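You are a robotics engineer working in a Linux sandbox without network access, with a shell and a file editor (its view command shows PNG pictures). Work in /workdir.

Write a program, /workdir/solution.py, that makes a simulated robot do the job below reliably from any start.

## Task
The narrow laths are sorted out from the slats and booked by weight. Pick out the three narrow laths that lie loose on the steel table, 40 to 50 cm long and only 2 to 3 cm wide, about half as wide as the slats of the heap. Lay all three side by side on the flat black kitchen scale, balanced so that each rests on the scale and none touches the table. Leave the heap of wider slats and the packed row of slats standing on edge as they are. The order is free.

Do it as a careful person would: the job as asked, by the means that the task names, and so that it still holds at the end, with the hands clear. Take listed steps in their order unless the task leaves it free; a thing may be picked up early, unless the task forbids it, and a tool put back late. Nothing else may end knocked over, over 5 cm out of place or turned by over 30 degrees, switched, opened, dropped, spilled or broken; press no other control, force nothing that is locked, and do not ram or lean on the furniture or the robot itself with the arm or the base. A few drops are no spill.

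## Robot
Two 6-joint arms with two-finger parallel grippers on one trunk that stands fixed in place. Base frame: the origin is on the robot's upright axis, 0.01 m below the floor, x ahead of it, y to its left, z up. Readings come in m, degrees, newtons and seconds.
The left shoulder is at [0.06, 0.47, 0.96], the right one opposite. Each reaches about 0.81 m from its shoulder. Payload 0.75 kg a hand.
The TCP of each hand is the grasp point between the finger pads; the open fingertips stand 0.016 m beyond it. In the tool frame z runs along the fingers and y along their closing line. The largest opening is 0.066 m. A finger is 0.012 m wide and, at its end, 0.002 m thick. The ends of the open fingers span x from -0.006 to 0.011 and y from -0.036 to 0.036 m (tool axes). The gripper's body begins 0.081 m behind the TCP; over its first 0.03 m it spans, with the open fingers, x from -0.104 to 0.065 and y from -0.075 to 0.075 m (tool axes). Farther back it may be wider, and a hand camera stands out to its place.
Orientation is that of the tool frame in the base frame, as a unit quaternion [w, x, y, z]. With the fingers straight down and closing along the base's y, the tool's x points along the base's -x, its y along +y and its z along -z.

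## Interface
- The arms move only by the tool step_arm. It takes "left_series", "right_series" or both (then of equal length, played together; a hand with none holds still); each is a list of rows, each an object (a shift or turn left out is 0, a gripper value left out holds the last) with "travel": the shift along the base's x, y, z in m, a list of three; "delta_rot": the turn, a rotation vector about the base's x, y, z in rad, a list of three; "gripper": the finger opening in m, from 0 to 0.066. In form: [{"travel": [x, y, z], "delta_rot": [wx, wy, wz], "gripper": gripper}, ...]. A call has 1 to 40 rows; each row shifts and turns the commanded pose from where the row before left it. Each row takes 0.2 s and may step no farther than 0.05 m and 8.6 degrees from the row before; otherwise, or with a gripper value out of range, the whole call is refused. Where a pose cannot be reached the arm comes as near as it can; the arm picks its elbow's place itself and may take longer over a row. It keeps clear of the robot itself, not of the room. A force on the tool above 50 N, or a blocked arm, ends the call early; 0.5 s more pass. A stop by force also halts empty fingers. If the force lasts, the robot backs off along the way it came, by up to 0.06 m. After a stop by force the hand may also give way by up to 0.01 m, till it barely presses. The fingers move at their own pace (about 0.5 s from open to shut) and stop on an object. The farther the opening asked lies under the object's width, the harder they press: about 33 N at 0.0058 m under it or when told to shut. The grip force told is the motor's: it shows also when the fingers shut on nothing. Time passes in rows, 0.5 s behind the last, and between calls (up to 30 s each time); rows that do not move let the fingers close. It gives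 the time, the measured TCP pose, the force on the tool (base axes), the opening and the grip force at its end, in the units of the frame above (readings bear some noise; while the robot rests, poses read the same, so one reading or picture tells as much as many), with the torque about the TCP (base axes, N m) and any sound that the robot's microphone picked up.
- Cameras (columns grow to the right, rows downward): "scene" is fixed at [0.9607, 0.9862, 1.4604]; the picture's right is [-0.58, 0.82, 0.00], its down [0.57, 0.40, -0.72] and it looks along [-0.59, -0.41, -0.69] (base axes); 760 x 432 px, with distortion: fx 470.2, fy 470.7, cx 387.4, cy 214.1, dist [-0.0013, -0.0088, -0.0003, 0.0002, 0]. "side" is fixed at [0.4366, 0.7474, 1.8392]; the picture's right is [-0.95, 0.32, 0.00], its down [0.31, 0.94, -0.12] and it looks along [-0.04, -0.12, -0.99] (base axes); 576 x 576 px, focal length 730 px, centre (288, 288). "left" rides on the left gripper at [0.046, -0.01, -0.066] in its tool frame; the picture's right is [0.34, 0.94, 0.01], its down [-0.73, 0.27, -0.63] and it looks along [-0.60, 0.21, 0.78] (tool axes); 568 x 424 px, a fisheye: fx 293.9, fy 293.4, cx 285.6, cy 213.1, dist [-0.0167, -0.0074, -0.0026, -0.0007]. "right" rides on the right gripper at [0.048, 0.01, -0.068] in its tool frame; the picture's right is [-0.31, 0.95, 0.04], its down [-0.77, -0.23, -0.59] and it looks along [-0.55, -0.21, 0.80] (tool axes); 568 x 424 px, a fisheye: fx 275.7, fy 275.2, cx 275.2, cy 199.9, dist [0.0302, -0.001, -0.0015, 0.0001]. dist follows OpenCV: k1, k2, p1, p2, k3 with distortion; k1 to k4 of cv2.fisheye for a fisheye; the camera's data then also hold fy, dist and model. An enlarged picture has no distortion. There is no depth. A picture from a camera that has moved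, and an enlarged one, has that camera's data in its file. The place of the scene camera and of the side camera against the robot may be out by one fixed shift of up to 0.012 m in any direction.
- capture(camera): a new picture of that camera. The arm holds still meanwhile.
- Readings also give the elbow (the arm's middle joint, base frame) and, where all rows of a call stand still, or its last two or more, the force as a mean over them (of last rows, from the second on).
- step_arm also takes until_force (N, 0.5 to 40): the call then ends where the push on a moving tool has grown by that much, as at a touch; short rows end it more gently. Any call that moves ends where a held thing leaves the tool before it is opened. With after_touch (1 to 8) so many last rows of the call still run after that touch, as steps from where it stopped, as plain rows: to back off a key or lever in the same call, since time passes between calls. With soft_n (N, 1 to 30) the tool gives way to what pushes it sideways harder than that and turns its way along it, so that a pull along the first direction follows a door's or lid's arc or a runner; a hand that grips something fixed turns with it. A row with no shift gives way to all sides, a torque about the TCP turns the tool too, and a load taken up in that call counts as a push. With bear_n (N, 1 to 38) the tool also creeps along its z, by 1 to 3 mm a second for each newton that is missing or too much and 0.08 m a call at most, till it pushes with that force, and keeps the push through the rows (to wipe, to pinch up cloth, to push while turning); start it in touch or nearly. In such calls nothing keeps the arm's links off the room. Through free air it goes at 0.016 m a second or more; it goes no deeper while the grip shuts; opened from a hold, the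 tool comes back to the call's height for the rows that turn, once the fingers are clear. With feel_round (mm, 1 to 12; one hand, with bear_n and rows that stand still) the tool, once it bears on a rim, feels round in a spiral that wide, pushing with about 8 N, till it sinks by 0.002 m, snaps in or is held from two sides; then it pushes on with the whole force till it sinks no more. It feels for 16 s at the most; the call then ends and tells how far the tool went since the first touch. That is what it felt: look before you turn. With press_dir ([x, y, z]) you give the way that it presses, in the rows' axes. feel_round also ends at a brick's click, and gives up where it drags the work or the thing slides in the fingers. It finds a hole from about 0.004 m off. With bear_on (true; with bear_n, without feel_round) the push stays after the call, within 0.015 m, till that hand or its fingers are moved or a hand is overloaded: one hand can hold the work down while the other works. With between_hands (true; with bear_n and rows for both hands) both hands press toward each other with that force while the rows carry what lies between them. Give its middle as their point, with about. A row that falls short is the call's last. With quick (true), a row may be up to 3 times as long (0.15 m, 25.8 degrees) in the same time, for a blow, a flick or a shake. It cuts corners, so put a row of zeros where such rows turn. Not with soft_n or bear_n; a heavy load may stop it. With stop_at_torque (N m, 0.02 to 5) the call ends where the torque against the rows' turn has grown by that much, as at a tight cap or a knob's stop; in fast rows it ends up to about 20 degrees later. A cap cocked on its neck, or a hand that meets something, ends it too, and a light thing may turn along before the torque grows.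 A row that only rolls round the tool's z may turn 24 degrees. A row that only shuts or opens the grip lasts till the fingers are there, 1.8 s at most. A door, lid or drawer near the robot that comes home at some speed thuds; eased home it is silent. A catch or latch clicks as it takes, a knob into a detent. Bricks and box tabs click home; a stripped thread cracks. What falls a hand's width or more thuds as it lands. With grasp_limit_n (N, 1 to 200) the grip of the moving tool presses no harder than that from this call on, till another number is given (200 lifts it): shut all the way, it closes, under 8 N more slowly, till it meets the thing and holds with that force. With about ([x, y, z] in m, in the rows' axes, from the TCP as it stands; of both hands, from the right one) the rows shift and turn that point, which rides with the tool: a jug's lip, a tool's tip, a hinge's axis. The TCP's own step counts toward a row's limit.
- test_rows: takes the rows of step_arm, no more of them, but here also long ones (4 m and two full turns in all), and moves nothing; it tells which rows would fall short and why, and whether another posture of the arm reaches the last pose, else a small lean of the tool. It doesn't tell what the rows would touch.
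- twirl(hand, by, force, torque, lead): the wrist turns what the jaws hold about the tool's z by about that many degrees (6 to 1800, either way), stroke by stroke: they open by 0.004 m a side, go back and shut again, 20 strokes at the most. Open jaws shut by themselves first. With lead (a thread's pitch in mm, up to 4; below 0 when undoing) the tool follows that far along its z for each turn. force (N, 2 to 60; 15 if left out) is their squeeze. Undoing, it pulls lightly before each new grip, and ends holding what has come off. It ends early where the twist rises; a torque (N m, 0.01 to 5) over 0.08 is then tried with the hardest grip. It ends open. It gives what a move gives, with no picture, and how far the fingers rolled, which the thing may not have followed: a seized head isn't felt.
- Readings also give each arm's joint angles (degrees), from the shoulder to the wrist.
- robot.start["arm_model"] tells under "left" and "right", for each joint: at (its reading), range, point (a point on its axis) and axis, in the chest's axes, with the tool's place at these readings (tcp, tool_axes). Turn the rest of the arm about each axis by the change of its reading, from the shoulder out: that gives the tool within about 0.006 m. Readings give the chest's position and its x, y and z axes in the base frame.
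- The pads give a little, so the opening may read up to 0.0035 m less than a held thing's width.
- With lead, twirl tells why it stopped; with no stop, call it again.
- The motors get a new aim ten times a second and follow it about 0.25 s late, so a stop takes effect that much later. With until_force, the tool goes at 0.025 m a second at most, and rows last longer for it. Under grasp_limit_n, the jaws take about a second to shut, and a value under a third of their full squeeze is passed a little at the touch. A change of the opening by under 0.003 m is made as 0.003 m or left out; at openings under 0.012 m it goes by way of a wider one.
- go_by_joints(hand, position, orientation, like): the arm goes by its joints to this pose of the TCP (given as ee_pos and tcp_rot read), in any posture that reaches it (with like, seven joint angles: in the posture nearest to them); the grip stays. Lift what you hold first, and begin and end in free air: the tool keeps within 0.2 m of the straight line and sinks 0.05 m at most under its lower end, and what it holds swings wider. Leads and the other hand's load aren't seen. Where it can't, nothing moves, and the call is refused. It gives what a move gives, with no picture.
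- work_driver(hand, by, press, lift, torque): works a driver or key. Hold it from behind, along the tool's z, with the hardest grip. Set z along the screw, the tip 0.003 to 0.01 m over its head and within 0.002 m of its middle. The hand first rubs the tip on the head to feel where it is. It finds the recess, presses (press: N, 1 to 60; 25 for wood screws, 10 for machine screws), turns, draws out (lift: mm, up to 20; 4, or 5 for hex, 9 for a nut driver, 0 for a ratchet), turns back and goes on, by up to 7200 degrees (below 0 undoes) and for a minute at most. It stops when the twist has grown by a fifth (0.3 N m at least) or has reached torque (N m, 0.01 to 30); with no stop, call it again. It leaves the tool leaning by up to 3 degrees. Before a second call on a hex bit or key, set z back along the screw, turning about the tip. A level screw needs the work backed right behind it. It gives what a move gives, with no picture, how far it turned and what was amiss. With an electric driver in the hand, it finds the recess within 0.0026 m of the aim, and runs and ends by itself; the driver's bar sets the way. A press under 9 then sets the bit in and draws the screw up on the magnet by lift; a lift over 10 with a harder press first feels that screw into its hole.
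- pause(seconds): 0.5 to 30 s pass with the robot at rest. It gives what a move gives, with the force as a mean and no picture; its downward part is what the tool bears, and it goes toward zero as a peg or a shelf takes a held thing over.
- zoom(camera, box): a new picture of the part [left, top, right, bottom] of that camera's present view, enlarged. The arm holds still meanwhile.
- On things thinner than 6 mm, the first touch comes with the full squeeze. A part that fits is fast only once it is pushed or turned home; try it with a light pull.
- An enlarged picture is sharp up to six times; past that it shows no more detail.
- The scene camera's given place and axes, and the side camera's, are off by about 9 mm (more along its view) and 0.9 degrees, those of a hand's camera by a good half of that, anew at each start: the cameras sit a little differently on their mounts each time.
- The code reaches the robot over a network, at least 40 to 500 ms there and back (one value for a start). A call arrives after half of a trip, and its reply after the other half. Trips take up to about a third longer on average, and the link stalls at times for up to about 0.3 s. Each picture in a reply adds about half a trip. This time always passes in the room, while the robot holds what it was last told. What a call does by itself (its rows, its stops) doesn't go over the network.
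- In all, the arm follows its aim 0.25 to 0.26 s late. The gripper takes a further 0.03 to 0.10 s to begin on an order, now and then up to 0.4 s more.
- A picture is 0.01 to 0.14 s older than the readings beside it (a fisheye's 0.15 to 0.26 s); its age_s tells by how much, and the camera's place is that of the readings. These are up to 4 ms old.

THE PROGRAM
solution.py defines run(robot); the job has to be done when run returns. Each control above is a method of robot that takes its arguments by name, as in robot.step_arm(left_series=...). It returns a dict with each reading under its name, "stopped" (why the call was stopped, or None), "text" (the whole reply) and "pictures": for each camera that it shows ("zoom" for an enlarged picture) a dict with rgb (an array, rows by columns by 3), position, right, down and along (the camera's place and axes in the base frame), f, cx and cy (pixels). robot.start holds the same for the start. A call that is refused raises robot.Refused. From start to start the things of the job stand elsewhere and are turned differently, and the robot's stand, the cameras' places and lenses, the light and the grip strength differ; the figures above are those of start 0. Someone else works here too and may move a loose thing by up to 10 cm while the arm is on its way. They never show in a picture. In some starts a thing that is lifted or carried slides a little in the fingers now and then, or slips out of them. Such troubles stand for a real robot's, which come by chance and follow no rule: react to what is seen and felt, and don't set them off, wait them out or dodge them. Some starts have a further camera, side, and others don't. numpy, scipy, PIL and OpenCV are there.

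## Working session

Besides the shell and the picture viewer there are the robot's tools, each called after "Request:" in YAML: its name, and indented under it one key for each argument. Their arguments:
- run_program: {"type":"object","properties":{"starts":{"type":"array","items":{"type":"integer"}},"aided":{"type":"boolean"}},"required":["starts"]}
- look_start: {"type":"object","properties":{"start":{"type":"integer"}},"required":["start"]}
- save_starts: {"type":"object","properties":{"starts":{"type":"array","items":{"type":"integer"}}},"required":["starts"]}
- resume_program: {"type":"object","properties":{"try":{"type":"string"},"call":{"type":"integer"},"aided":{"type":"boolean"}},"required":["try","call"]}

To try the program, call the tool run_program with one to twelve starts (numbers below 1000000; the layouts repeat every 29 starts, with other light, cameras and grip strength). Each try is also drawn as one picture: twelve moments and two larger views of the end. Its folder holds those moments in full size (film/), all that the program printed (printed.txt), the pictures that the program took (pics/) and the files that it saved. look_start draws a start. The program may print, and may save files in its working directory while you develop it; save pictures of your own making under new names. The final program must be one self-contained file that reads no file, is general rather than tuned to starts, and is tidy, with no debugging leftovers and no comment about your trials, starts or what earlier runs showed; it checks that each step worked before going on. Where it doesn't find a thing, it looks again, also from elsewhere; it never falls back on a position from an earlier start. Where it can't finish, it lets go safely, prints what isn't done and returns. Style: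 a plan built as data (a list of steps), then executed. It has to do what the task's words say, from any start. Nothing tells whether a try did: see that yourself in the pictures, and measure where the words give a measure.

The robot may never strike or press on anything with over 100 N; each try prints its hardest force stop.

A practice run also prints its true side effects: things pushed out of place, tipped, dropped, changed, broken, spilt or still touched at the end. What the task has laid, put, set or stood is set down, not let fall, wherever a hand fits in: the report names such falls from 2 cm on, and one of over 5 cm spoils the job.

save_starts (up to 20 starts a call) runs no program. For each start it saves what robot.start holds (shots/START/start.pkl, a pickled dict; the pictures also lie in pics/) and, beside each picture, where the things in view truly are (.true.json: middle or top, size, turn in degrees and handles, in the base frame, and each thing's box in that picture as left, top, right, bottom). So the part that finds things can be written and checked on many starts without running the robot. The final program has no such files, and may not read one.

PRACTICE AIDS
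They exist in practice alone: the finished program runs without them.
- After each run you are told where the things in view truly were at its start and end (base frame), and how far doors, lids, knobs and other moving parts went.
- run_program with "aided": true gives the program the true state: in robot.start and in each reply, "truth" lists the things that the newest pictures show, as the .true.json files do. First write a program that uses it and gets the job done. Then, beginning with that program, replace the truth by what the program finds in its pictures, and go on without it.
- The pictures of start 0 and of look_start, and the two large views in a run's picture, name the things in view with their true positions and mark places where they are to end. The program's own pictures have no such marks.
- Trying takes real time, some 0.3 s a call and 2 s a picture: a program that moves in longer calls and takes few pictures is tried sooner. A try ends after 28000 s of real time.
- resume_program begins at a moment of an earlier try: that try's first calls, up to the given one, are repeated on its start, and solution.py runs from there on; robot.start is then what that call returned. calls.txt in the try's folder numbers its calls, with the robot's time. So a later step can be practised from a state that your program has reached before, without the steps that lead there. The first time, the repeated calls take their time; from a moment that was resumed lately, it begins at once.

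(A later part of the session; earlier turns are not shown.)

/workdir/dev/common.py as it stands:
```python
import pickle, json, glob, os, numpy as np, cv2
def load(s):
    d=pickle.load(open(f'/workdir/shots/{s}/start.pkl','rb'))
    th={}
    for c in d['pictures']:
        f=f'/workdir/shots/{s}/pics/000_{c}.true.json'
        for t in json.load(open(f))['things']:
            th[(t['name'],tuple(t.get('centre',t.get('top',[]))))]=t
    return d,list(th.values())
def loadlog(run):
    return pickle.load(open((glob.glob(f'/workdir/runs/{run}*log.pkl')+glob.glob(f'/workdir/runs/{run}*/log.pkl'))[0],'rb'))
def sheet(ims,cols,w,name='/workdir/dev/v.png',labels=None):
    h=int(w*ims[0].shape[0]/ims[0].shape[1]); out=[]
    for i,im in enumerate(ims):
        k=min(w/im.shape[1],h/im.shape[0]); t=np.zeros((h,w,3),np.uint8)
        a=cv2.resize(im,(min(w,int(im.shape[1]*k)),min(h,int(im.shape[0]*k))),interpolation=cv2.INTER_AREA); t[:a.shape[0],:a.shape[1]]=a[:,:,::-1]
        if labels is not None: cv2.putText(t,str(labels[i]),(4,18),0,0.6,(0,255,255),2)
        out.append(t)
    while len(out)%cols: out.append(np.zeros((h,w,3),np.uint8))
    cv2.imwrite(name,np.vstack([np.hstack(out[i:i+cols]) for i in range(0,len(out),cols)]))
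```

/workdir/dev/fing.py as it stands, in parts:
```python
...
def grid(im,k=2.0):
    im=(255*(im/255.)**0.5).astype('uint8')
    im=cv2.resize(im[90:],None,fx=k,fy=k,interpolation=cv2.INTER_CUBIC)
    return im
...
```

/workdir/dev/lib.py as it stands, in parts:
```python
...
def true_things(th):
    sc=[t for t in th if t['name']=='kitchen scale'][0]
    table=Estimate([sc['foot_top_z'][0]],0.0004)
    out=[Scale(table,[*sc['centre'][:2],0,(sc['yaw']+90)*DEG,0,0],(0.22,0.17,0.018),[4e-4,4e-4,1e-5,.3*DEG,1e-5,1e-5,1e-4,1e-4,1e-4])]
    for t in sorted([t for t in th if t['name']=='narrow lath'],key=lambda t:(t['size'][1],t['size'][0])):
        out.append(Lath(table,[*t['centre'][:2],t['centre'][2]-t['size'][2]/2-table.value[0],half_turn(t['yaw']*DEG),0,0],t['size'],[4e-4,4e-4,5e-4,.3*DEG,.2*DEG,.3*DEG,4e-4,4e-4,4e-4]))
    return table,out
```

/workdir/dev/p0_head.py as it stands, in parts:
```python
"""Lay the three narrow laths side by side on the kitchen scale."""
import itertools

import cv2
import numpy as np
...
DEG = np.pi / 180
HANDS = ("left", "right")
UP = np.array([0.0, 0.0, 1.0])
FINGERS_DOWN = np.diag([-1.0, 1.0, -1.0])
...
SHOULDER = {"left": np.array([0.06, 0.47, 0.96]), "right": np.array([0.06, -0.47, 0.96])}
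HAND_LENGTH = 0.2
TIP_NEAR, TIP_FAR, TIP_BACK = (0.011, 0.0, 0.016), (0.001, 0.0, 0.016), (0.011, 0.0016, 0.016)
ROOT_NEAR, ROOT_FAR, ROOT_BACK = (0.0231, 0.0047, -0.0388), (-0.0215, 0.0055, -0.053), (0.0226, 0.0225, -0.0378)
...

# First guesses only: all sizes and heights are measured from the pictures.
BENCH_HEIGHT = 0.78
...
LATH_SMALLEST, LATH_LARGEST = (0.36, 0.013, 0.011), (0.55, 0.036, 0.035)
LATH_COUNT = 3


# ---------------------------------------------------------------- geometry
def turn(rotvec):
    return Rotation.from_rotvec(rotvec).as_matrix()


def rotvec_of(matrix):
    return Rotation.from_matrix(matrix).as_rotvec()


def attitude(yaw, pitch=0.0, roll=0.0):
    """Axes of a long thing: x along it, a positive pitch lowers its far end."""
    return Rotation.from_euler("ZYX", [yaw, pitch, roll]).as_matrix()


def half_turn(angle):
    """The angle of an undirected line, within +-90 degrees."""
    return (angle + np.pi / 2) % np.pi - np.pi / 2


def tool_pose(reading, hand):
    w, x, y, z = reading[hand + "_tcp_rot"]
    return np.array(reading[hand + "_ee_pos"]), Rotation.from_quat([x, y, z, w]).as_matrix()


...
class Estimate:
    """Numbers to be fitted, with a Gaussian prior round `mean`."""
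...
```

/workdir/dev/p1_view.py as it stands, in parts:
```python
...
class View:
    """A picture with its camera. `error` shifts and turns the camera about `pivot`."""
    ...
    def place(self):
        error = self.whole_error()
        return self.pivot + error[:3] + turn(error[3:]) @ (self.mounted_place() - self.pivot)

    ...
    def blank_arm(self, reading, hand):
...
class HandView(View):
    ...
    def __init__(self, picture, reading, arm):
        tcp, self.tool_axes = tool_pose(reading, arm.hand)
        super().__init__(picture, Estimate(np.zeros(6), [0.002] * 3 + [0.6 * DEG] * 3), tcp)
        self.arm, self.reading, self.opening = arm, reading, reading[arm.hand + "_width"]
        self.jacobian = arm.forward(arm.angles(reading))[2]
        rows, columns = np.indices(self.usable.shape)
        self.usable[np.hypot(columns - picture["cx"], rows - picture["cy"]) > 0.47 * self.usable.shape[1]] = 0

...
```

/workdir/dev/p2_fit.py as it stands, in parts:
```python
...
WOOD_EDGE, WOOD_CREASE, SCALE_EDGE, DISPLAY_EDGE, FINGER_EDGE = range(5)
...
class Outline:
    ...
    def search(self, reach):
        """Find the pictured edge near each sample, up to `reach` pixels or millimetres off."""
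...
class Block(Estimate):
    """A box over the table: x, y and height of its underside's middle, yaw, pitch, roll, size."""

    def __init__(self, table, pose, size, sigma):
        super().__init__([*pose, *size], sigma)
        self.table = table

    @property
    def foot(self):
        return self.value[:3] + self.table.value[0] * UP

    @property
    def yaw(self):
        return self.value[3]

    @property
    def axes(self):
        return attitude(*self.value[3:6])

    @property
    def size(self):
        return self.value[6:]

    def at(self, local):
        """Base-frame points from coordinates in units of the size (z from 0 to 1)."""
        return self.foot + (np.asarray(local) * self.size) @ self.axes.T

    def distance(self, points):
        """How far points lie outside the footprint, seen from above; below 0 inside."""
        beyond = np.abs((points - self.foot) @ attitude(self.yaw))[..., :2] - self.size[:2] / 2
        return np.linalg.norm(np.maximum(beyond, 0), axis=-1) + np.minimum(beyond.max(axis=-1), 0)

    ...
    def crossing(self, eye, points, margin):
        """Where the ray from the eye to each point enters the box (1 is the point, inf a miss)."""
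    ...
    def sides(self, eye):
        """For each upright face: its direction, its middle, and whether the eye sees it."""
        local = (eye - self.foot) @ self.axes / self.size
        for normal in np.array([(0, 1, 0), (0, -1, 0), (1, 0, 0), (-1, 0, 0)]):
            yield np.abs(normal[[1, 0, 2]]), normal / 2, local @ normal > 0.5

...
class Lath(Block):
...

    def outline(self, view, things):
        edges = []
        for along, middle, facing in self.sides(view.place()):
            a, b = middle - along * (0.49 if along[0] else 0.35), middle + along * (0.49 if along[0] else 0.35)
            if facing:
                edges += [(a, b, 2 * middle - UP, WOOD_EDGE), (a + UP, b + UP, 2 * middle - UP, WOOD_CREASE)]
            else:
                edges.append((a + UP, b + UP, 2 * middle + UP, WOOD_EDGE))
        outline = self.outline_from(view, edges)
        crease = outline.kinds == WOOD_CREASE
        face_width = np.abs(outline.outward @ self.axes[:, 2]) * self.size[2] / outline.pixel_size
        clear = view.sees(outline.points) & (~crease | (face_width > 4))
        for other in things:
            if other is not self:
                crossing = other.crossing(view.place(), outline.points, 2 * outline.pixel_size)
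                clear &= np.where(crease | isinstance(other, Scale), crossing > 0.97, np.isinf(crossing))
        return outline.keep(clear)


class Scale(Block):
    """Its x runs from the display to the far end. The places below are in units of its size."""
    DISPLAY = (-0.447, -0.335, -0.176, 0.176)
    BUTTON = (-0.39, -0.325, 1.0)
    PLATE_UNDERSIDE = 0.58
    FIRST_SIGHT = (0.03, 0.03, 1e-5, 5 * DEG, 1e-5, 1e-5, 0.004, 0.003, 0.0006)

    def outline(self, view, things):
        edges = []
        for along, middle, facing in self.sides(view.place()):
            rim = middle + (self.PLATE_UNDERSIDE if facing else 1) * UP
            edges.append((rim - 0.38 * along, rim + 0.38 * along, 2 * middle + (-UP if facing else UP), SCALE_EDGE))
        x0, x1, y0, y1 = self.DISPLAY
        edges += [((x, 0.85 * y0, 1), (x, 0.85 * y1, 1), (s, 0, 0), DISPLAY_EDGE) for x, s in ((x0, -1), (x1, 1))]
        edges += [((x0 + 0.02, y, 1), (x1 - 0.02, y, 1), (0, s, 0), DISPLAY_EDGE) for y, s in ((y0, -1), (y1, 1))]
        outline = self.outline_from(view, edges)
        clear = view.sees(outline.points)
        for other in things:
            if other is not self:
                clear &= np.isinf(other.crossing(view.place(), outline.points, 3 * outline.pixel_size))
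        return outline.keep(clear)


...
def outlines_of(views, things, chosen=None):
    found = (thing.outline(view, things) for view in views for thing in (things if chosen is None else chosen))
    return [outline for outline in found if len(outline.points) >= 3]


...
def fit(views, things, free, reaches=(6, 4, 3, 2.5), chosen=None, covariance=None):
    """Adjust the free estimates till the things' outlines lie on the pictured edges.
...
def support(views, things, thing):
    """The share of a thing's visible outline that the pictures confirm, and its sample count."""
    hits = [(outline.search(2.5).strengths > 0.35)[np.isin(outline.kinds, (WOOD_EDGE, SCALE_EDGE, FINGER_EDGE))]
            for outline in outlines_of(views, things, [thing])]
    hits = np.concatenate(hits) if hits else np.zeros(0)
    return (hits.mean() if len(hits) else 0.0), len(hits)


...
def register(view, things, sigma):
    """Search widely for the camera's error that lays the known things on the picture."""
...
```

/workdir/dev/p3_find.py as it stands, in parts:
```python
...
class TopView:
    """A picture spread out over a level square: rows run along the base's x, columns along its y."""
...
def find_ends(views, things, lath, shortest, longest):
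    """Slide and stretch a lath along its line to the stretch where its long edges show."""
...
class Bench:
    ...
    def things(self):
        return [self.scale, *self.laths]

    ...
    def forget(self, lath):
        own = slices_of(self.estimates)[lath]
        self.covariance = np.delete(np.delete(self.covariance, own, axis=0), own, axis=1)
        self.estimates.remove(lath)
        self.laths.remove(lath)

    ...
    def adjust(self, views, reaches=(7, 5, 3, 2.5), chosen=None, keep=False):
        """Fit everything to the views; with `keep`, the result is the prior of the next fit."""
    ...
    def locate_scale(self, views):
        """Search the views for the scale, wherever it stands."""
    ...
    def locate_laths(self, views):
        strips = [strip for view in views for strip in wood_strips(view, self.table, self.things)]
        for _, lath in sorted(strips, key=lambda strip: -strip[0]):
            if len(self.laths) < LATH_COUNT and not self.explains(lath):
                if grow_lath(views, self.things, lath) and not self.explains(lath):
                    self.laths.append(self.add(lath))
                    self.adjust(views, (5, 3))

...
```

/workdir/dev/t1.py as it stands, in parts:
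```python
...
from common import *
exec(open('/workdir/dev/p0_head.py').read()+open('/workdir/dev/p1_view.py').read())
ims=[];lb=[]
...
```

View /workdir/dev/v.png

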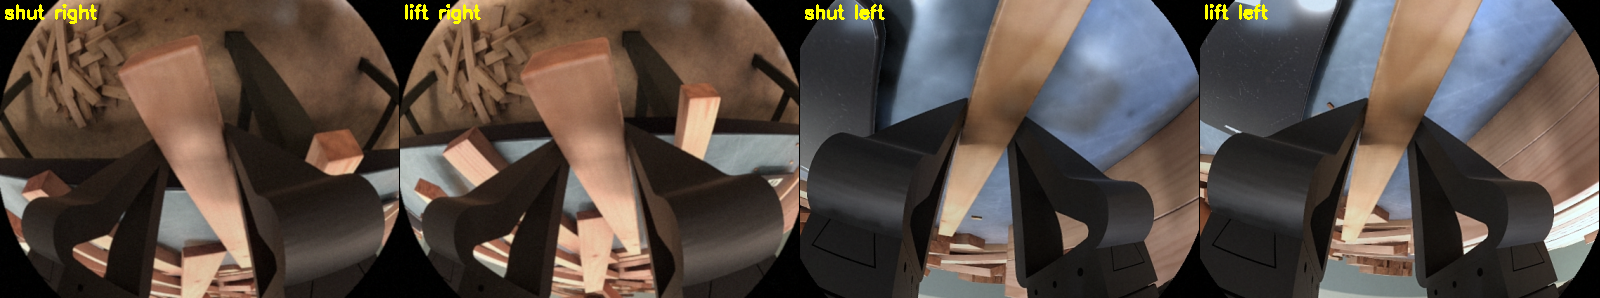

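```bash
cd /workdir/dev; python - <<'E'
s=open('p0_head.py').read()
s=s.replace("import itertools\n","import itertools\nfrom collections import namedtuple\n")
s=s.replace("HAND_LENGTH = 0.2\n","UPPER_ARM, FOREARM, HAND_LENGTH = 0.306, 0.3, 0.2\nEASY_REACH, FULL_REACH = 0.55, 0.572  # From the shoulder to the wrist.\nWIDE_OPEN = 0.066\n")
s=s.replace("LATH_COUNT = 3\n","LATH_COUNT = 3\nLATH_GAP = 0.015  # Just room for a finger between neighbours on the scale.\n")
s=s.replace('''def half_turn(''','''def tool_axes(yaw, pitch=0.0, roll=0.0):
    """Fingers down and closing across `yaw`; pitch points them ahead, roll to the left."""
    angles = np.stack(np.broadcast_arrays(yaw, roll, -pitch), axis=-1)
    return Rotation.from_euler("ZXY", angles).as_matrix() @ FINGERS_DOWN


def half_turn(''')
open('p0_head.py','w').write(s)
s=open('p1_view.py').read()
s=s.replace("self.tool_axes","self.read_axes")
open('p1_view.py','w').write(s)

s=open('p3_find.py').read()
s+='''
    def confirmed(self, views, thing):
        """Whether the views agree with where a thing is thought to be, or don't show it at all."""
        shares = [support([view], self.things, thing) for view in views]
        count = sum(n for _, n in shares)
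        if count < 25:
            return True
        if sum(share * n for share, n in shares) < 0.55 * count and not any(share > 0.8 and n > 25 for share, n in shares):
            return False
        if thing is self.scale:
            return True
        return abs(find_ends(views, self.things, thing, thing.size[0] - 0.003, thing.size[0] + 0.003)[0]) < 0.025

    def update(self, views, search=False):
        """Take in new views. Laths that have gone are forgotten, and looked for anew with `search`."""
        self.adjust(views)
        gone = [thing for thing in self.things if not self.confirmed(views, thing)]
        if gone:
            for thing in gone:
                if thing is self.scale:
                    self.locate_scale(views)
                else:
                    self.forget(thing)
            self.adjust(views, (12, 8, 5, 3))
        if search and len(self.laths) < LATH_COUNT:
            self.locate_laths(views)
        self.adjust(views, (3, 2.5), keep=True)

    def find_display(self, views):
        """Turn the scale's model round if its display shows better at the other end."""
        shown = []
        for yaw in (self.scale.yaw, self.scale.yaw + np.pi):
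            twin = Scale(self.table, [*self.scale.value[:3], yaw, 0, 0], self.scale.size, 1)
            shown.append(sum(outline.search(4).strengths[outline.kinds == DISPLAY_EDGE].sum()
                             for outline in outlines_of(views, [twin])))
        if shown[1] > 1.5 * shown[0]:
            self.estimates[self.estimates.index(self.scale)] = self.scale = twin


class Ground:
    """Where the table is bare, where slats lie on it and where its near edge runs, in the scale's frame."""
    HALF, CELL = 0.48, 0.004

    def __init__(self, views, things):
        self.origin = things[0].foot
        steel = wood = False
        for view in views:
            top = TopView(view, self.origin, self.HALF, self.CELL)
            seen = top.usable > 0.99
            for thing in things:
                seen &= np.isinf(thing.crossing(view.place(), top.points.reshape(-1, 3), 0.006)).reshape(seen.shape)
            steel, wood = steel | seen & (top.tones[..., 0] < -0.02), wood | seen & (top.tones[..., 0] > 0.12)
        self.inward, self.edge = self.near_edge(top.points[steel] - self.origin, things[0].heading)
        slats = (wood & ~steel & (self.inside(top.points) > 0.015)).astype(np.uint8)
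        slats = cv2.morphologyEx(slats, cv2.MORPH_OPEN, cv2.getStructuringElement(cv2.MORPH_ELLIPSE, (7, 7)))
        self.room_map = cv2.distanceTransform(1 - slats, cv2.DIST_L2, 5) * self.CELL

    @staticmethod
    def near_edge(steel, heading):
        marks, found = np.arange(-0.45, 0, 0.005), []
        for yaw in heading + np.arange(-40, 41, 2) * DEG:
            inward = attitude(yaw)[:, 0]
            total = np.cumsum(np.histogram(steel @ inward, marks)[0])
            step = (total[8:] - total[4:-4]) - 2 * (total[4:-4] - total[:-8])
            found.append((step.max(), inward, marks[5 + np.argmax(step)]))
        return max(found, key=lambda edge: edge[0])[1:]

    def inside(self, points):
        """How far points lie in from the table's edge."""
        return (points - self.origin) @ self.inward - self.edge

    def room(self, points):
        """How far points lie from the nearest slat."""
        cells = np.round(((points - self.origin)[..., :2] + self.HALF) / self.CELL).astype(int)
        cells = np.clip(cells, 0, len(self.room_map) - 1)
        return self.room_map[cells[..., 0], cells[..., 1]]
'''
s=s.replace(" and where its near edge runs, in the scale's frame."," and where its near edge runs.")
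open('p3_find.py','w').write(s)

s=open('p2_fit.py').read()
s=s.replace('''    def outline(self, view, things):
        edges = []
        for along, middle, facing in self.sides(view.place()):
            rim =''','''    @property
    def heading(self):
        """The yaw of its long axis, taken away from the robot."""
        return half_turn(self.yaw)

    def pose_of(self, spot):
        """x, y, height and yaw of a spot given as along, across, height and yaw on the scale."""
        return np.array([*(self.value[:3] + attitude(self.heading) @ spot[:3]), self.heading + spot[3]])

    def spot_of(self, block):
        return np.array([*((block.value[:3] - self.value[:3]) @ attitude(self.heading)), half_turn(block.yaw - self.yaw)])

    def outline(self, view, things):
        edges = []
        for along, middle, facing in self.sides(view.place()):
            rim =''')
s=s.replace("    BUTTON = (-0.39, -0.325, 1.0)\n","    BUTTON, BUTTON_RADIUS = (-0.39, -0.325, 1.0), 0.01\n")
open('p2_fit.py','w').write(s)
E
cat > p4_kin.py <<'E'


# ---------------------------------------------------------------- the arms

class Setback(Exception):
    """A step did not work out; the job goes on from a fresh look."""


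class Link:
    """The robot and its latest readings."""

    def __init__(self, robot):
        self.robot, self.reading = robot, robot.start

    def step(self, hand, rows):
        """Play the rows; gives the reason if they were cut short."""
        for first in range(0, len(rows), 40):
            try:
                self.reading = self.robot.step_arm(**{hand + "_series": rows[first:first + 40]})
            except self.robot.Refused as refusal:
                return str(refusal)
            if self.reading["stopped"]:
                return self.reading["stopped"]
        return None


class Arm:
    """One arm. Its poses are true poses: the readings, corrected by what its camera has shown."""
    FRICTION_LAG = np.array([0.2, 1.15, 0.35, 0, 0, 0]) * DEG

    def __init__(self, link, hand):
        start = link.reading
        model = start["arm_model"][hand]
        self.link, self.hand, self.shoulder = link, hand, SHOULDER[hand]
        self.joints = [i for i, axis in enumerate(model["axis"]) if np.any(axis)]
        self.home = np.radians(model["at"])[self.joints]
        self.points = np.array(model["point"])[self.joints] + start["chest position"]
        self.hinges = np.array(model["axis"])[self.joints]
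        self.home_tcp, self.home_axes = tool_pose(start, hand)
        self.offsets = Estimate(np.zeros(6), np.array([1.5, 1.0, 1.2, 3.0, 2.0, 3.0]) * DEG)
        self.mount = Estimate(np.zeros(3), 0.005)
        self.seen_error, self.lag = np.zeros(6), np.zeros(6)

    @property
    def opening(self):
        return self.link.reading[self.hand + "_width"]

    def angles(self, reading):
        return np.radians(reading[self.hand + "_joint angles"])[self.joints]

    def forward(self, angles):
        """The TCP, the tool's axes and the Jacobian (shift, then turn)."""
        rotation, shift, points, hinges = np.eye(3), np.zeros(3), [], []
        for point, hinge, own in zip(self.points, self.hinges, turn(self.hinges * (angles - self.home)[:, None])):
            points.append(rotation @ point + shift)
            hinges.append(rotation @ hinge)
            rotation = rotation @ own
            shift = points[-1] - rotation @ point
        tcp = rotation @ self.home_tcp + shift
        return tcp, rotation @ self.home_axes, np.hstack([np.cross(hinges, tcp - points), hinges]).T

    def inverse(self, tcp, axes, angles):
        """The joint readings at which the tool truly has this pose."""
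        for _ in range(12):
            here, facing, jacobian = self.forward(angles)
            here, facing = self.corrected(here, facing, jacobian)
            miss = np.concatenate([tcp - here, rotvec_of(axes @ facing.T)])
            if np.abs(miss).max() < 2e-5:
                break
            step = np.linalg.solve(jacobian.T @ jacobian + 1e-4 * np.eye(6), jacobian.T @ miss)
            angles = angles + step * min(1, 0.3 / np.abs(step).max())
        return angles

    def corrected(self, tcp, axes, jacobian):
        error = jacobian @ self.offsets.value + self.seen_error
        return tcp + error[:3], turn(error[3:]) @ axes

    def pose(self):
        reading = self.link.reading
        return self.corrected(*tool_pose(reading, self.hand), self.forward(self.angles(reading))[2])

    def reach(self, tcp, axes):
        return np.linalg.norm(tcp - HAND_LENGTH * axes[..., 2] - self.shoulder, axis=-1)

    def within_reach(self, tcp, axes, limit):
        """The TCP, drawn level toward the shoulder as far as needed."""
        out = tcp - HAND_LENGTH * axes[:, 2] - self.shoulder
        allowed = np.sqrt(max(limit ** 2 - out[2] ** 2, 0.01)) / np.linalg.norm(out[:2])
        return tcp - max(0, 1 - allowed) * out * (1, 1, 0)

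    def rows_to(self, tcp, axes, stride):
        """Rows along a straight line. A joint that turns back is first sent across its friction."""
        start, facing = self.pose()
        twist = rotvec_of(axes @ facing.T)
        count = int(max(np.linalg.norm(tcp - start), 0.35 * np.linalg.norm(twist)) / stride) + 1
        angles, rows = self.inverse(start, facing, self.angles(self.link.reading)), []
        last = self.forward(angles + self.lag)
        for part in np.arange(1, count + 1) / count:
            ahead = self.inverse(start + part * (tcp - start), turn(part * twist) @ facing, angles)
            lag = np.where(np.abs(ahead - angles) > 0.1 * DEG, np.sign(ahead - angles) * self.FRICTION_LAG, self.lag)
            for aim in ([angles] if np.abs(lag - self.lag).max() > DEG else []) + [ahead]:
                now = self.forward(aim + lag)
                travel, delta_rot = now[0] - last[0], rotvec_of(now[1] @ last[1].T)
                pieces = int(max(np.linalg.norm(travel) / 0.048, np.linalg.norm(delta_rot) / (8 * DEG))) + 1
                rows += [{"travel": (travel / pieces).tolist(), "delta_rot": (delta_rot / pieces).tolist()}] * pieces
                last = now
            angles, self.lag = ahead, lag
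        return rows, angles

    def try_move(self, tcp, axes, stride=0.035, opening=None):
        """Move the tool; gives the reason if it was stopped."""
        rows, aim = self.rows_to(self.within_reach(tcp, axes, FULL_REACH + 0.012), axes, stride)
        if opening is not None:
            rows[0] = {**rows[0], "gripper": float(opening)}
        stopped = self.link.step(self.hand, rows + [{}])
        trailing = self.lag + aim - self.inverse(*self.pose(), self.angles(self.link.reading))
        self.lag = np.zeros(6) if stopped else np.clip(trailing, -1.2 * self.FRICTION_LAG, 1.2 * self.FRICTION_LAG)
        return stopped

    def move(self, tcp, axes, stride=0.035, opening=None):
        stopped = self.try_move(tcp, axes, stride, opening)
        if stopped:
            raise Setback(f"the {self.hand} arm was stopped: {stopped}")

    def settle(self, tcp, axes, tolerance, stride=0.015, tries=3):
        """Move till the miss along, across and above the fingers' line is within tolerance; gives that miss."""
        for _ in range(tries):
            self.move(tcp, axes, stride)
            across = axes[:, 1] * (1, 1, 0) / np.linalg.norm(axes[:2, 1])
            miss = np.array([np.cross(across, UP), across, UP]) @ (self.pose()[0] - tcp)
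            if np.all(np.abs(miss) < tolerance):
                break
        return miss

    def set_opening(self, opening):
        self.link.step(self.hand, [{"gripper": float(np.clip(opening, 0, WIDE_OPEN))}, {}])
E
cat > p5_plan.py <<'E'


# ---------------------------------------------------------------- planning

Grasp = namedtuple("Grasp", "hand back pitch roll")  # `back` counts from the lath's middle toward the robot.
Move = namedtuple("Move", "lath grasp spot")  # `spot` is in the scale's frame.
Step = namedtuple("Step", "action move", defaults=[None])
MOVE_ACTIONS = ("hover", "straddle", "grip", "lift", "carry", "lower", "release")


def placed(lath, pose):
    """A copy of a lath, lying level at x, y, height and yaw."""
    return Lath(lath.table, [*pose, 0, 0], lath.size, 1)


def side_room(lath, points, others):
    """The free width beside points of a lath's spine, up to the things that stand higher than its underside."""
    near = [other.distance(points) for other in others if other.value[2] + other.size[2] > lath.value[2] + 0.008]
    return np.min([np.ones(points.shape[:-1]), *near], axis=0) - lath.size[1] / 2


def highest_on_way(lath, goal, others):
    """The greatest height over the table of anything that a lath passes over on its way."""
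    spines = np.linspace(lath.spine(21), goal.spine(21), 20)
    tops = [other.value[2] + other.size[2] + abs(np.sin(other.value[4])) * other.size[0] / 2
            for other in others if other.distance(spines).min() < lath.size[1] / 2]
    return max([0.0, *tops])


def lies_under(lath, other):
    spine = other.spine()
    over = lath.distance(spine) < 0
    return over.any() and np.mean((spine[over] - lath.foot) @ lath.axes[:, 2]) > lath.size[2] / 2


def well_laid(lath, scale):
    """Level on the scale, along it, balanced with some margin and off its button."""
    along, across, height, yaw = scale.spot_of(lath)
    return (abs(along) < scale.size[0] / 2 - 0.035 and abs(across) < scale.size[1] / 2 - 0.005
            and abs(height - scale.size[2]) < 0.007 and abs(lath.value[4]) < 2 * DEG and abs(yaw) < 6 * DEG
            and lath.distance(scale.at(scale.BUTTON)) > scale.BUTTON_RADIUS - 0.003)


class Planner:
    """Chooses lanes on the scale and, for each lath, the arm and grasp that take it there.
    Where no single grasp does that well, the lath is first laid down within easier reach."""
    HAND, BACK, PITCH, ROLL = (grid.ravel() for grid in np.meshgrid(
        (0, 1), np.arange(-0.06, 0.231, 0.01), np.arange(0, 36, 5) * DEG, np.arange(-10, 11, 2.5) * DEG))
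    AXES = tool_axes(0, PITCH, ROLL)
    EXTRA_MOVE_COST = 3.0

    def __init__(self, bench, ground, hands, failed):
        self.scale, self.laths, self.ground, self.failed = bench.scale, bench.laths, ground, failed
        self.allowed = np.isin(self.HAND, [HANDS.index(hand) for hand in hands])

    def strain(self, lath, others):
        """For every grasp, how awkward it is on a lath that lies so; inf where it can't be had."""
        level = attitude(lath.yaw)
        tips, axes = lath.foot - self.BACK[:, None] * lath.axes[:, 0], level @ self.AXES
        shoulders = np.array([SHOULDER[hand] for hand in HANDS])[self.HAND]
        out = tips + 0.04 * UP - (HAND_LENGTH + TIP_NEAR[2]) * axes[..., 2] - shoulders
        reach = np.linalg.norm(out, axis=1)
        rise = np.arcsin(out[:, 2] / reach) - np.arccos(np.minimum(reach / (UPPER_ARM + FOREARM), 1))
        forearm = np.cos(rise)[:, None] * out * (1, 1, 0) / np.linalg.norm(out[:, :2], axis=1, keepdims=True)
        bend = np.arccos(np.minimum(np.sum((forearm + np.sin(rise)[:, None] * UP) * axes[..., 2], axis=1), 1))
        shortfalls = [(reach - EASY_REACH) / 0.015, (22 * DEG - bend) / (5 * DEG),
                      (0.014 - np.maximum(side_room(lath, tips, others), 0)) / 0.003,
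                      (0.045 - np.linalg.norm(tips - self.scale.at(Scale.BUTTON), axis=1)) / 0.006]
        for side in (-1, 1):
            rail_end = tips + axes @ (0, 0.075 * side, -0.097)
            shortfalls.append(np.minimum(0.012 - self.ground.room(rail_end), 0.012) / 0.008)
        possible = self.allowed & (reach < FULL_REACH) & (self.BACK < lath.size[0] / 2 - 0.025)
        return np.where(possible, np.sum(np.maximum(shortfalls, 0) ** 2, axis=0), np.inf)

    def best_move(self, lath, start, goal):
        """The cost and the move between two stations, each a spot with its strains."""
        (start_spot, start_strain), (spot, strain) = start, goal
        leverage = 1.0 if abs(spot[2] - start_spot[2]) > 0.005 else 0.4
        cost = start_strain + strain + leverage * (self.BACK / 0.06) ** 2 + (self.PITCH / (25 * DEG)) ** 2 + (self.ROLL / (6 * DEG)) ** 2
        for move in self.failed:
            if abs(move.lath.size - lath.size).max() < 0.03:
                cost = cost + 2 * (self.HAND == HANDS.index(move.grasp.hand)) * (np.abs(self.BACK - move.grasp.back) < 0.015)
        best = np.argmin(cost)
        return cost[best], Move(lath, Grasp(HANDS[self.HAND[best]], self.BACK[best], self.PITCH[best], self.ROLL[best]), spot)

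    def crowding(self, lath, others):
        """How badly a lath fits where it lies; inf where it would touch something or tip."""
        spine, half = lath.spine(41), lath.size[1] / 2
        beside, slats = side_room(lath, spine, others).min(), self.ground.room(spine).min() - half
        if lath.value[2] > 0.005:
            button = lath.distance(self.scale.at(Scale.BUTTON)) - Scale.BUTTON_RADIUS
            fits = beside > 0.005 and button > 0.009 and self.scale.distance(lath.foot) < -0.011 and slats > -0.005
            shortfalls = [(LATH_GAP - beside) / 0.003, (0.015 - slats) / 0.005]
        else:
            fits = beside > 0.014 and slats > 0.005 and self.ground.inside(lath.foot) > 0.06
            shortfalls = [(0.03 - beside) / 0.012, (0.025 - slats) / 0.012, (0.09 - self.ground.inside(lath.foot)) / 0.02]
        return np.sum(np.maximum(shortfalls, 0) ** 2) if fits else np.inf

    def stations(self, lath, spots, others):
        """Those of the (cost, spot) pairs where the lath fits, each as the spot with its strains."""
        found = []
        for cost, spot in spots:
            there = placed(lath, self.scale.pose_of(spot))
            cost += self.crowding(there, others)
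            if np.isfinite(cost):
                found.append((spot, cost + self.strain(there, others)))
        return found

    def lane_spots(self, lane):
        return [((along / 0.035) ** 2 + (aside / 0.003) ** 2 + (yaw / 1.0) ** 2, np.array([along, lane + aside, self.scale.size[2], yaw * DEG]))
                for along in np.arange(-0.06, 0.001, 0.01) for aside in (-0.004, 0, 0.004) for yaw in (-1.5, 0, 1.5)]

    def table_spots(self, lath):
        along, across, height, yaw = self.scale.spot_of(lath)
        span = 0.06 if height < 0.005 else 0.24
        return [(abs(aside) / 0.1 + abs(twist) / 20, np.array([along - back, across + aside, 0, yaw + twist * DEG]))
                for back in np.arange(0, 0.121, 0.02) for aside in np.arange(-span, span + 0.001, 0.015) for twist in (-14, -7, 0, 7, 14)]

    def route(self, lath, lane, lanes, others):
        """The cost and the one or two moves that take a lath to its lane."""
        def cheapest(start, goals):
            return min((self.best_move(lath, start, goal) for goal in goals), key=lambda option: option[0], default=(np.inf, None))

        start = self.scale.spot_of(lath), self.strain(lath, others)
        goals = sorted(self.stations(lath, self.lane_spots(lane), others), key=lambda goal: goal[1].min())[:25]
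        cost, move = cheapest(start, goals)
        options = [(cost, [move])]
        if cost > 2 * self.EXTRA_MOVE_COST:
            halts = self.table_spots(lath) + [spot for other in lanes for spot in self.lane_spots(other)[4::9]]
            for halt in self.stations(lath, halts, others):
                cost, move = self.best_move(lath, start, halt)
                if cost < min(option[0] for option in options):
                    more, onward = cheapest(halt, goals)
                    options.append((cost + more + self.EXTRA_MOVE_COST, [move, onward]))
                    if halt[0][2] < 0.005 < start[0][2]:
                        options.append((cost + 1000, [move]))
        return min(options, key=lambda option: option[0])

    def lanes(self):
        """Each lath's place across the scale: in their present order, packed beside the button."""
        button = (self.scale.at(Scale.BUTTON) - self.scale.foot) @ attitude(self.scale.heading)[:, 1]
        way, lanes = -np.sign(button), {}
        edge = button + way * Scale.BUTTON_RADIUS
        for lath in sorted(self.laths, key=lambda lath: way * self.scale.spot_of(lath)[1]):
            lanes[lath] = edge + way * (LATH_GAP + lath.size[1] / 2)
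            edge = lanes[lath] + way * lath.size[1] / 2
        return lanes

    def moves(self):
        lanes, moves = self.lanes(), []
        lying = {lath: lath for lath in self.laths}
        waiting = [lath for lath in self.laths if not (
            well_laid(lath, self.scale) and np.all(np.abs(self.scale.spot_of(lath)[[1, 3]] - (lanes[lath], 0)) < (0.008, 2.5 * DEG)))]
        while waiting:
            def others(lath):
                return [self.scale] + [lying[other] for other in lying if other is not lath]

            def hindrance(lath):
                goal = placed(lath, self.scale.pose_of((0, lanes[lath], 0, 0)))
                return any(lies_under(lath, other) for other in others(lath)[1:]), highest_on_way(lath, goal, others(lath)[1:])

            for lath in sorted(waiting, key=hindrance):
                cost, route = self.route(lath, lanes[lath], lanes.values(), others(lath))
                if np.isfinite(cost):
                    break
            else:
                break
            moves += route
            lying[lath] = placed(lath, self.scale.pose_of(route[-1].spot))
            waiting.remove(lath)
        return moves
E
cat > t16.py <<'E'
from lib import *
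class B: pass
for s in range(29):
    d,th=load(s); table,T=true_things(th); b=B(); b.scale=T[0]; b.laths=T[1:]
    v=View(d['pictures']['side'],Estimate(np.zeros(6),[.012]*3+[1*DEG]*3)); [v.blank_arm(d,h) for h in HANDS]; register(v,T,v.error.sigma); fit([v],T,[v.error])
    g=Ground([v],T); t=time.time()
    M=Planner(b,g,HANDS,[]).moves()
    print('%2d e%.2f %.1fs'%(s,g.edge,time.time()-t),' | '.join('%s %s d%.2f p%2d r%3d %s'%('ABC'[T.index(m.lath)-1],m.grasp.hand[0],m.grasp.back,round(m.grasp.pitch/DEG),round(m.grasp.roll/DEG),' '.join('%d'%x for x in (m.spot*(1000,1000,1000,1/DEG)).round())) for m in M))
E
python t16.py
```

```text
 0 e-0.20 0.3s A l d0.00 p 0 r  0 0 67 18 0 | B l d0.00 p 0 r  0 0 27 18 0 | C l d0.01 p 5 r  0 -30 -16 18 0
 1 e-0.20 0.8s A l d0.01 p10 r  0 0 67 18 0 | B l d0.05 p30 r -2 0 27 18 0 | C l d0.10 p35 r -5 -20 -16 18 0
 2 e-0.19 0.8s A l d0.01 p15 r  0 -10 67 18 0 | B l d0.07 p35 r -2 0 27 18 0 | C r d0.05 p15 r  0 -125 -130 0 -8 | C l d0.05 p25 r -2 0 -16 18 0
 3 e-0.19 0.3s A l d0.00 p 0 r  0 0 67 18 0 | B l d0.00 p 0 r  0 0 27 18 0 | C l d0.02 p 5 r  0 -10 -16 18 0
 4 e-0.21 0.3s A l d0.00 p 0 r  0 0 67 18 0 | B l d0.00 p 0 r  0 0 27 18 0 | C l d0.02 p 5 r  0 -30 -16 18 0
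 5 e-0.20 0.5s A l d0.03 p25 r -2 -10 67 18 0 | B r d0.12 p35 r  7 -40 27 18 0 | C r d0.08 p35 r  5 -30 -16 18 0
 6 e-0.37 0.5s A l d0.03 p20 r  0 -10 67 18 0 | B l d0.13 p35 r -7 0 27 18 0 | C r d0.09 p35 r  5 -30 -16 18 0
 7 e-0.19 0.9s A l d0.04 p25 r  0 -20 67 18 0 | B r d0.04 p10 r  0 -93 -123 0 0 | B l d0.08 p35 r -5 0 27 18 0 | C r d0.09 p35 r  7 -30 -16 18 0
 8 e-0.20 0.3s A l d0.01 p10 r  0 -10 67 18 0 | B l d0.05 p30 r -2 0 27 18 0 | C l d0.10 p35 r -2 -10 -16 18 0
 9 e-0.19 1.0s A l d0.04 p20 r  0 -10 67 18 0 | B r d0.10 p25 r  0 -96 -127 0 -1 | B l d0.06 p35 r -2 0 27 18 0 | C r d0.06 p20 r  2 -88 -142 0 -6 | C l d0.09 p30 r -2 -20 -16 18 0
10 e-0.20 0.3s A l d0.04 p25 r -2 -10 67 18 0 | B r d0.08 p35 r  2 -30 27 18 0 | C r d0.04 p35 r  2 -10 -16 18 0
11 e-0.19 1.0s A l d0.03 p20 r  0 -10 67 18 0 | B r d0.08 p20 r  2 -97 -119 0 -1 | B l d0.06 p35 r -2 0 27 18 0 | C r d0.04 p15 r  2 -96 -140 0 -8 | C l d0.05 p35 r -2 -10 -16 18 0
12 e-0.19 0.3s A l d0.04 p30 r -2 -20 67 18 0 | B r d0.06 p30 r  2 -20 27 18 0 | C r d0.04 p25 r  2 -10 -16 18 0
13 e-0.20 0.9s A l d0.03 p15 r  0 -10 67 18 0 | B l d0.13 p35 r -7 0 27 18 0 | C r d0.10 p35 r  5 -40 -16 18 0
14 e-0.19 0.9s A l d0.03 p20 r -2 -10 67 18 0 | B r d0.08 p20 r  2 -104 -125 0 2 | B l d0.09 p35 r -5 0 27 18 0 | C r d0.05 p15 r  0 -115 -127 0 -6 | C l d0.05 p35 r -5 -10 -16 18 0
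15 e-0.19 1.0s A l d0.03 p20 r  0 -10 67 18 0 | B r d0.15 p35 r  7 -50 27 18 0 | C r d0.12 p35 r  5 -40 -16 18 0
16 e-0.21 0.9s A l d0.02 p20 r  0 -10 67 18 0 | B r d0.06 p15 r  0 -107 -128 0 3 | B l d0.05 p30 r -2 0 27 18 0 | C r d0.04 p10 r  0 -100 -134 0 -3 | C l d0.05 p30 r -2 0 -16 18 0
17 e-0.20 0.4s A l d0.03 p20 r  0 -10 67 18 0 | B r d0.11 p35 r  7 -40 27 18 0 | C r d0.08 p35 r  2 -30 -16 18 0
18 e-0.21 0.9s A l d0.02 p15 r  0 -10 67 18 0 | B l d0.12 p35 r -7 0 27 18 0 | C r d0.12 p35 r  5 -40 -16 18 0
19 e-0.20 0.3s A r d0.03 p20 r  2 0 67 18 0 | B r d0.00 p 0 r  0 0 27 18 0 | C r d0.01 p 5 r  0 -20 -16 18 0
20 e-0.20 0.9s A l d0.03 p20 r  0 -10 67 18 0 | B l d0.14 p35 r-10 0 27 18 0 | C r d0.12 p35 r  5 -40 -16 18 0
21 e-0.20 0.4s A l d0.03 p25 r -2 -10 67 18 0 | B r d0.12 p35 r  5 -40 27 18 0 | C r d0.10 p35 r  2 -30 -16 18 0
22 e-0.42 1.0s A l d0.04 p25 r  0 -20 67 18 0 | B r d0.00 p30 r  0 -129 -167 0 10 | B l d0.13 p35 r-10 0 27 18 0 | C r d0.02 p10 r  0 -135 -201 0 -3 | C l d0.13 p35 r -2 0 -16 18 0
23 e-0.21 0.8s A l d0.01 p10 r  0 -10 67 18 0 | B l d0.05 p35 r -2 0 27 18 0 | C l d0.10 p35 r -5 -10 -16 18 0
24 e-0.20 0.9s A l d0.02 p10 r  0 -10 67 18 0 | B l d0.13 p35 r -7 0 27 18 0 | C r d0.06 p15 r  0 -145 -128 0 -19 | C l d0.05 p30 r -2 -10 -16 18 0
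25 e-0.20 0.3s A l d0.00 p 5 r  0 0 67 18 0 | B l d0.01 p15 r  0 0 27 18 0 | C l d0.02 p15 r  0 -40 -16 18 0
26 e-0.19 0.4s A l d0.04 p30 r -2 -10 67 18 0 | B r d0.12 p35 r  5 -40 27 18 0 | C r d0.09 p35 r  2 -30 -16 18 0
27 e-0.19 0.5s A l d0.04 p25 r -2 -20 67 18 0 | B r d0.10 p35 r  5 -40 27 18 0 | C r d0.08 p35 r  2 -30 -16 18 0
28 e-0.21 0.9s A l d0.03 p20 r  0 -10 67 18 0 | B r d0.04 p15 r  0 -116 -127 0 0 | B l d0.08 p35 r -5 0 27 18 0 | C r d0.09 p35 r  5 -40 -16 18 0
```

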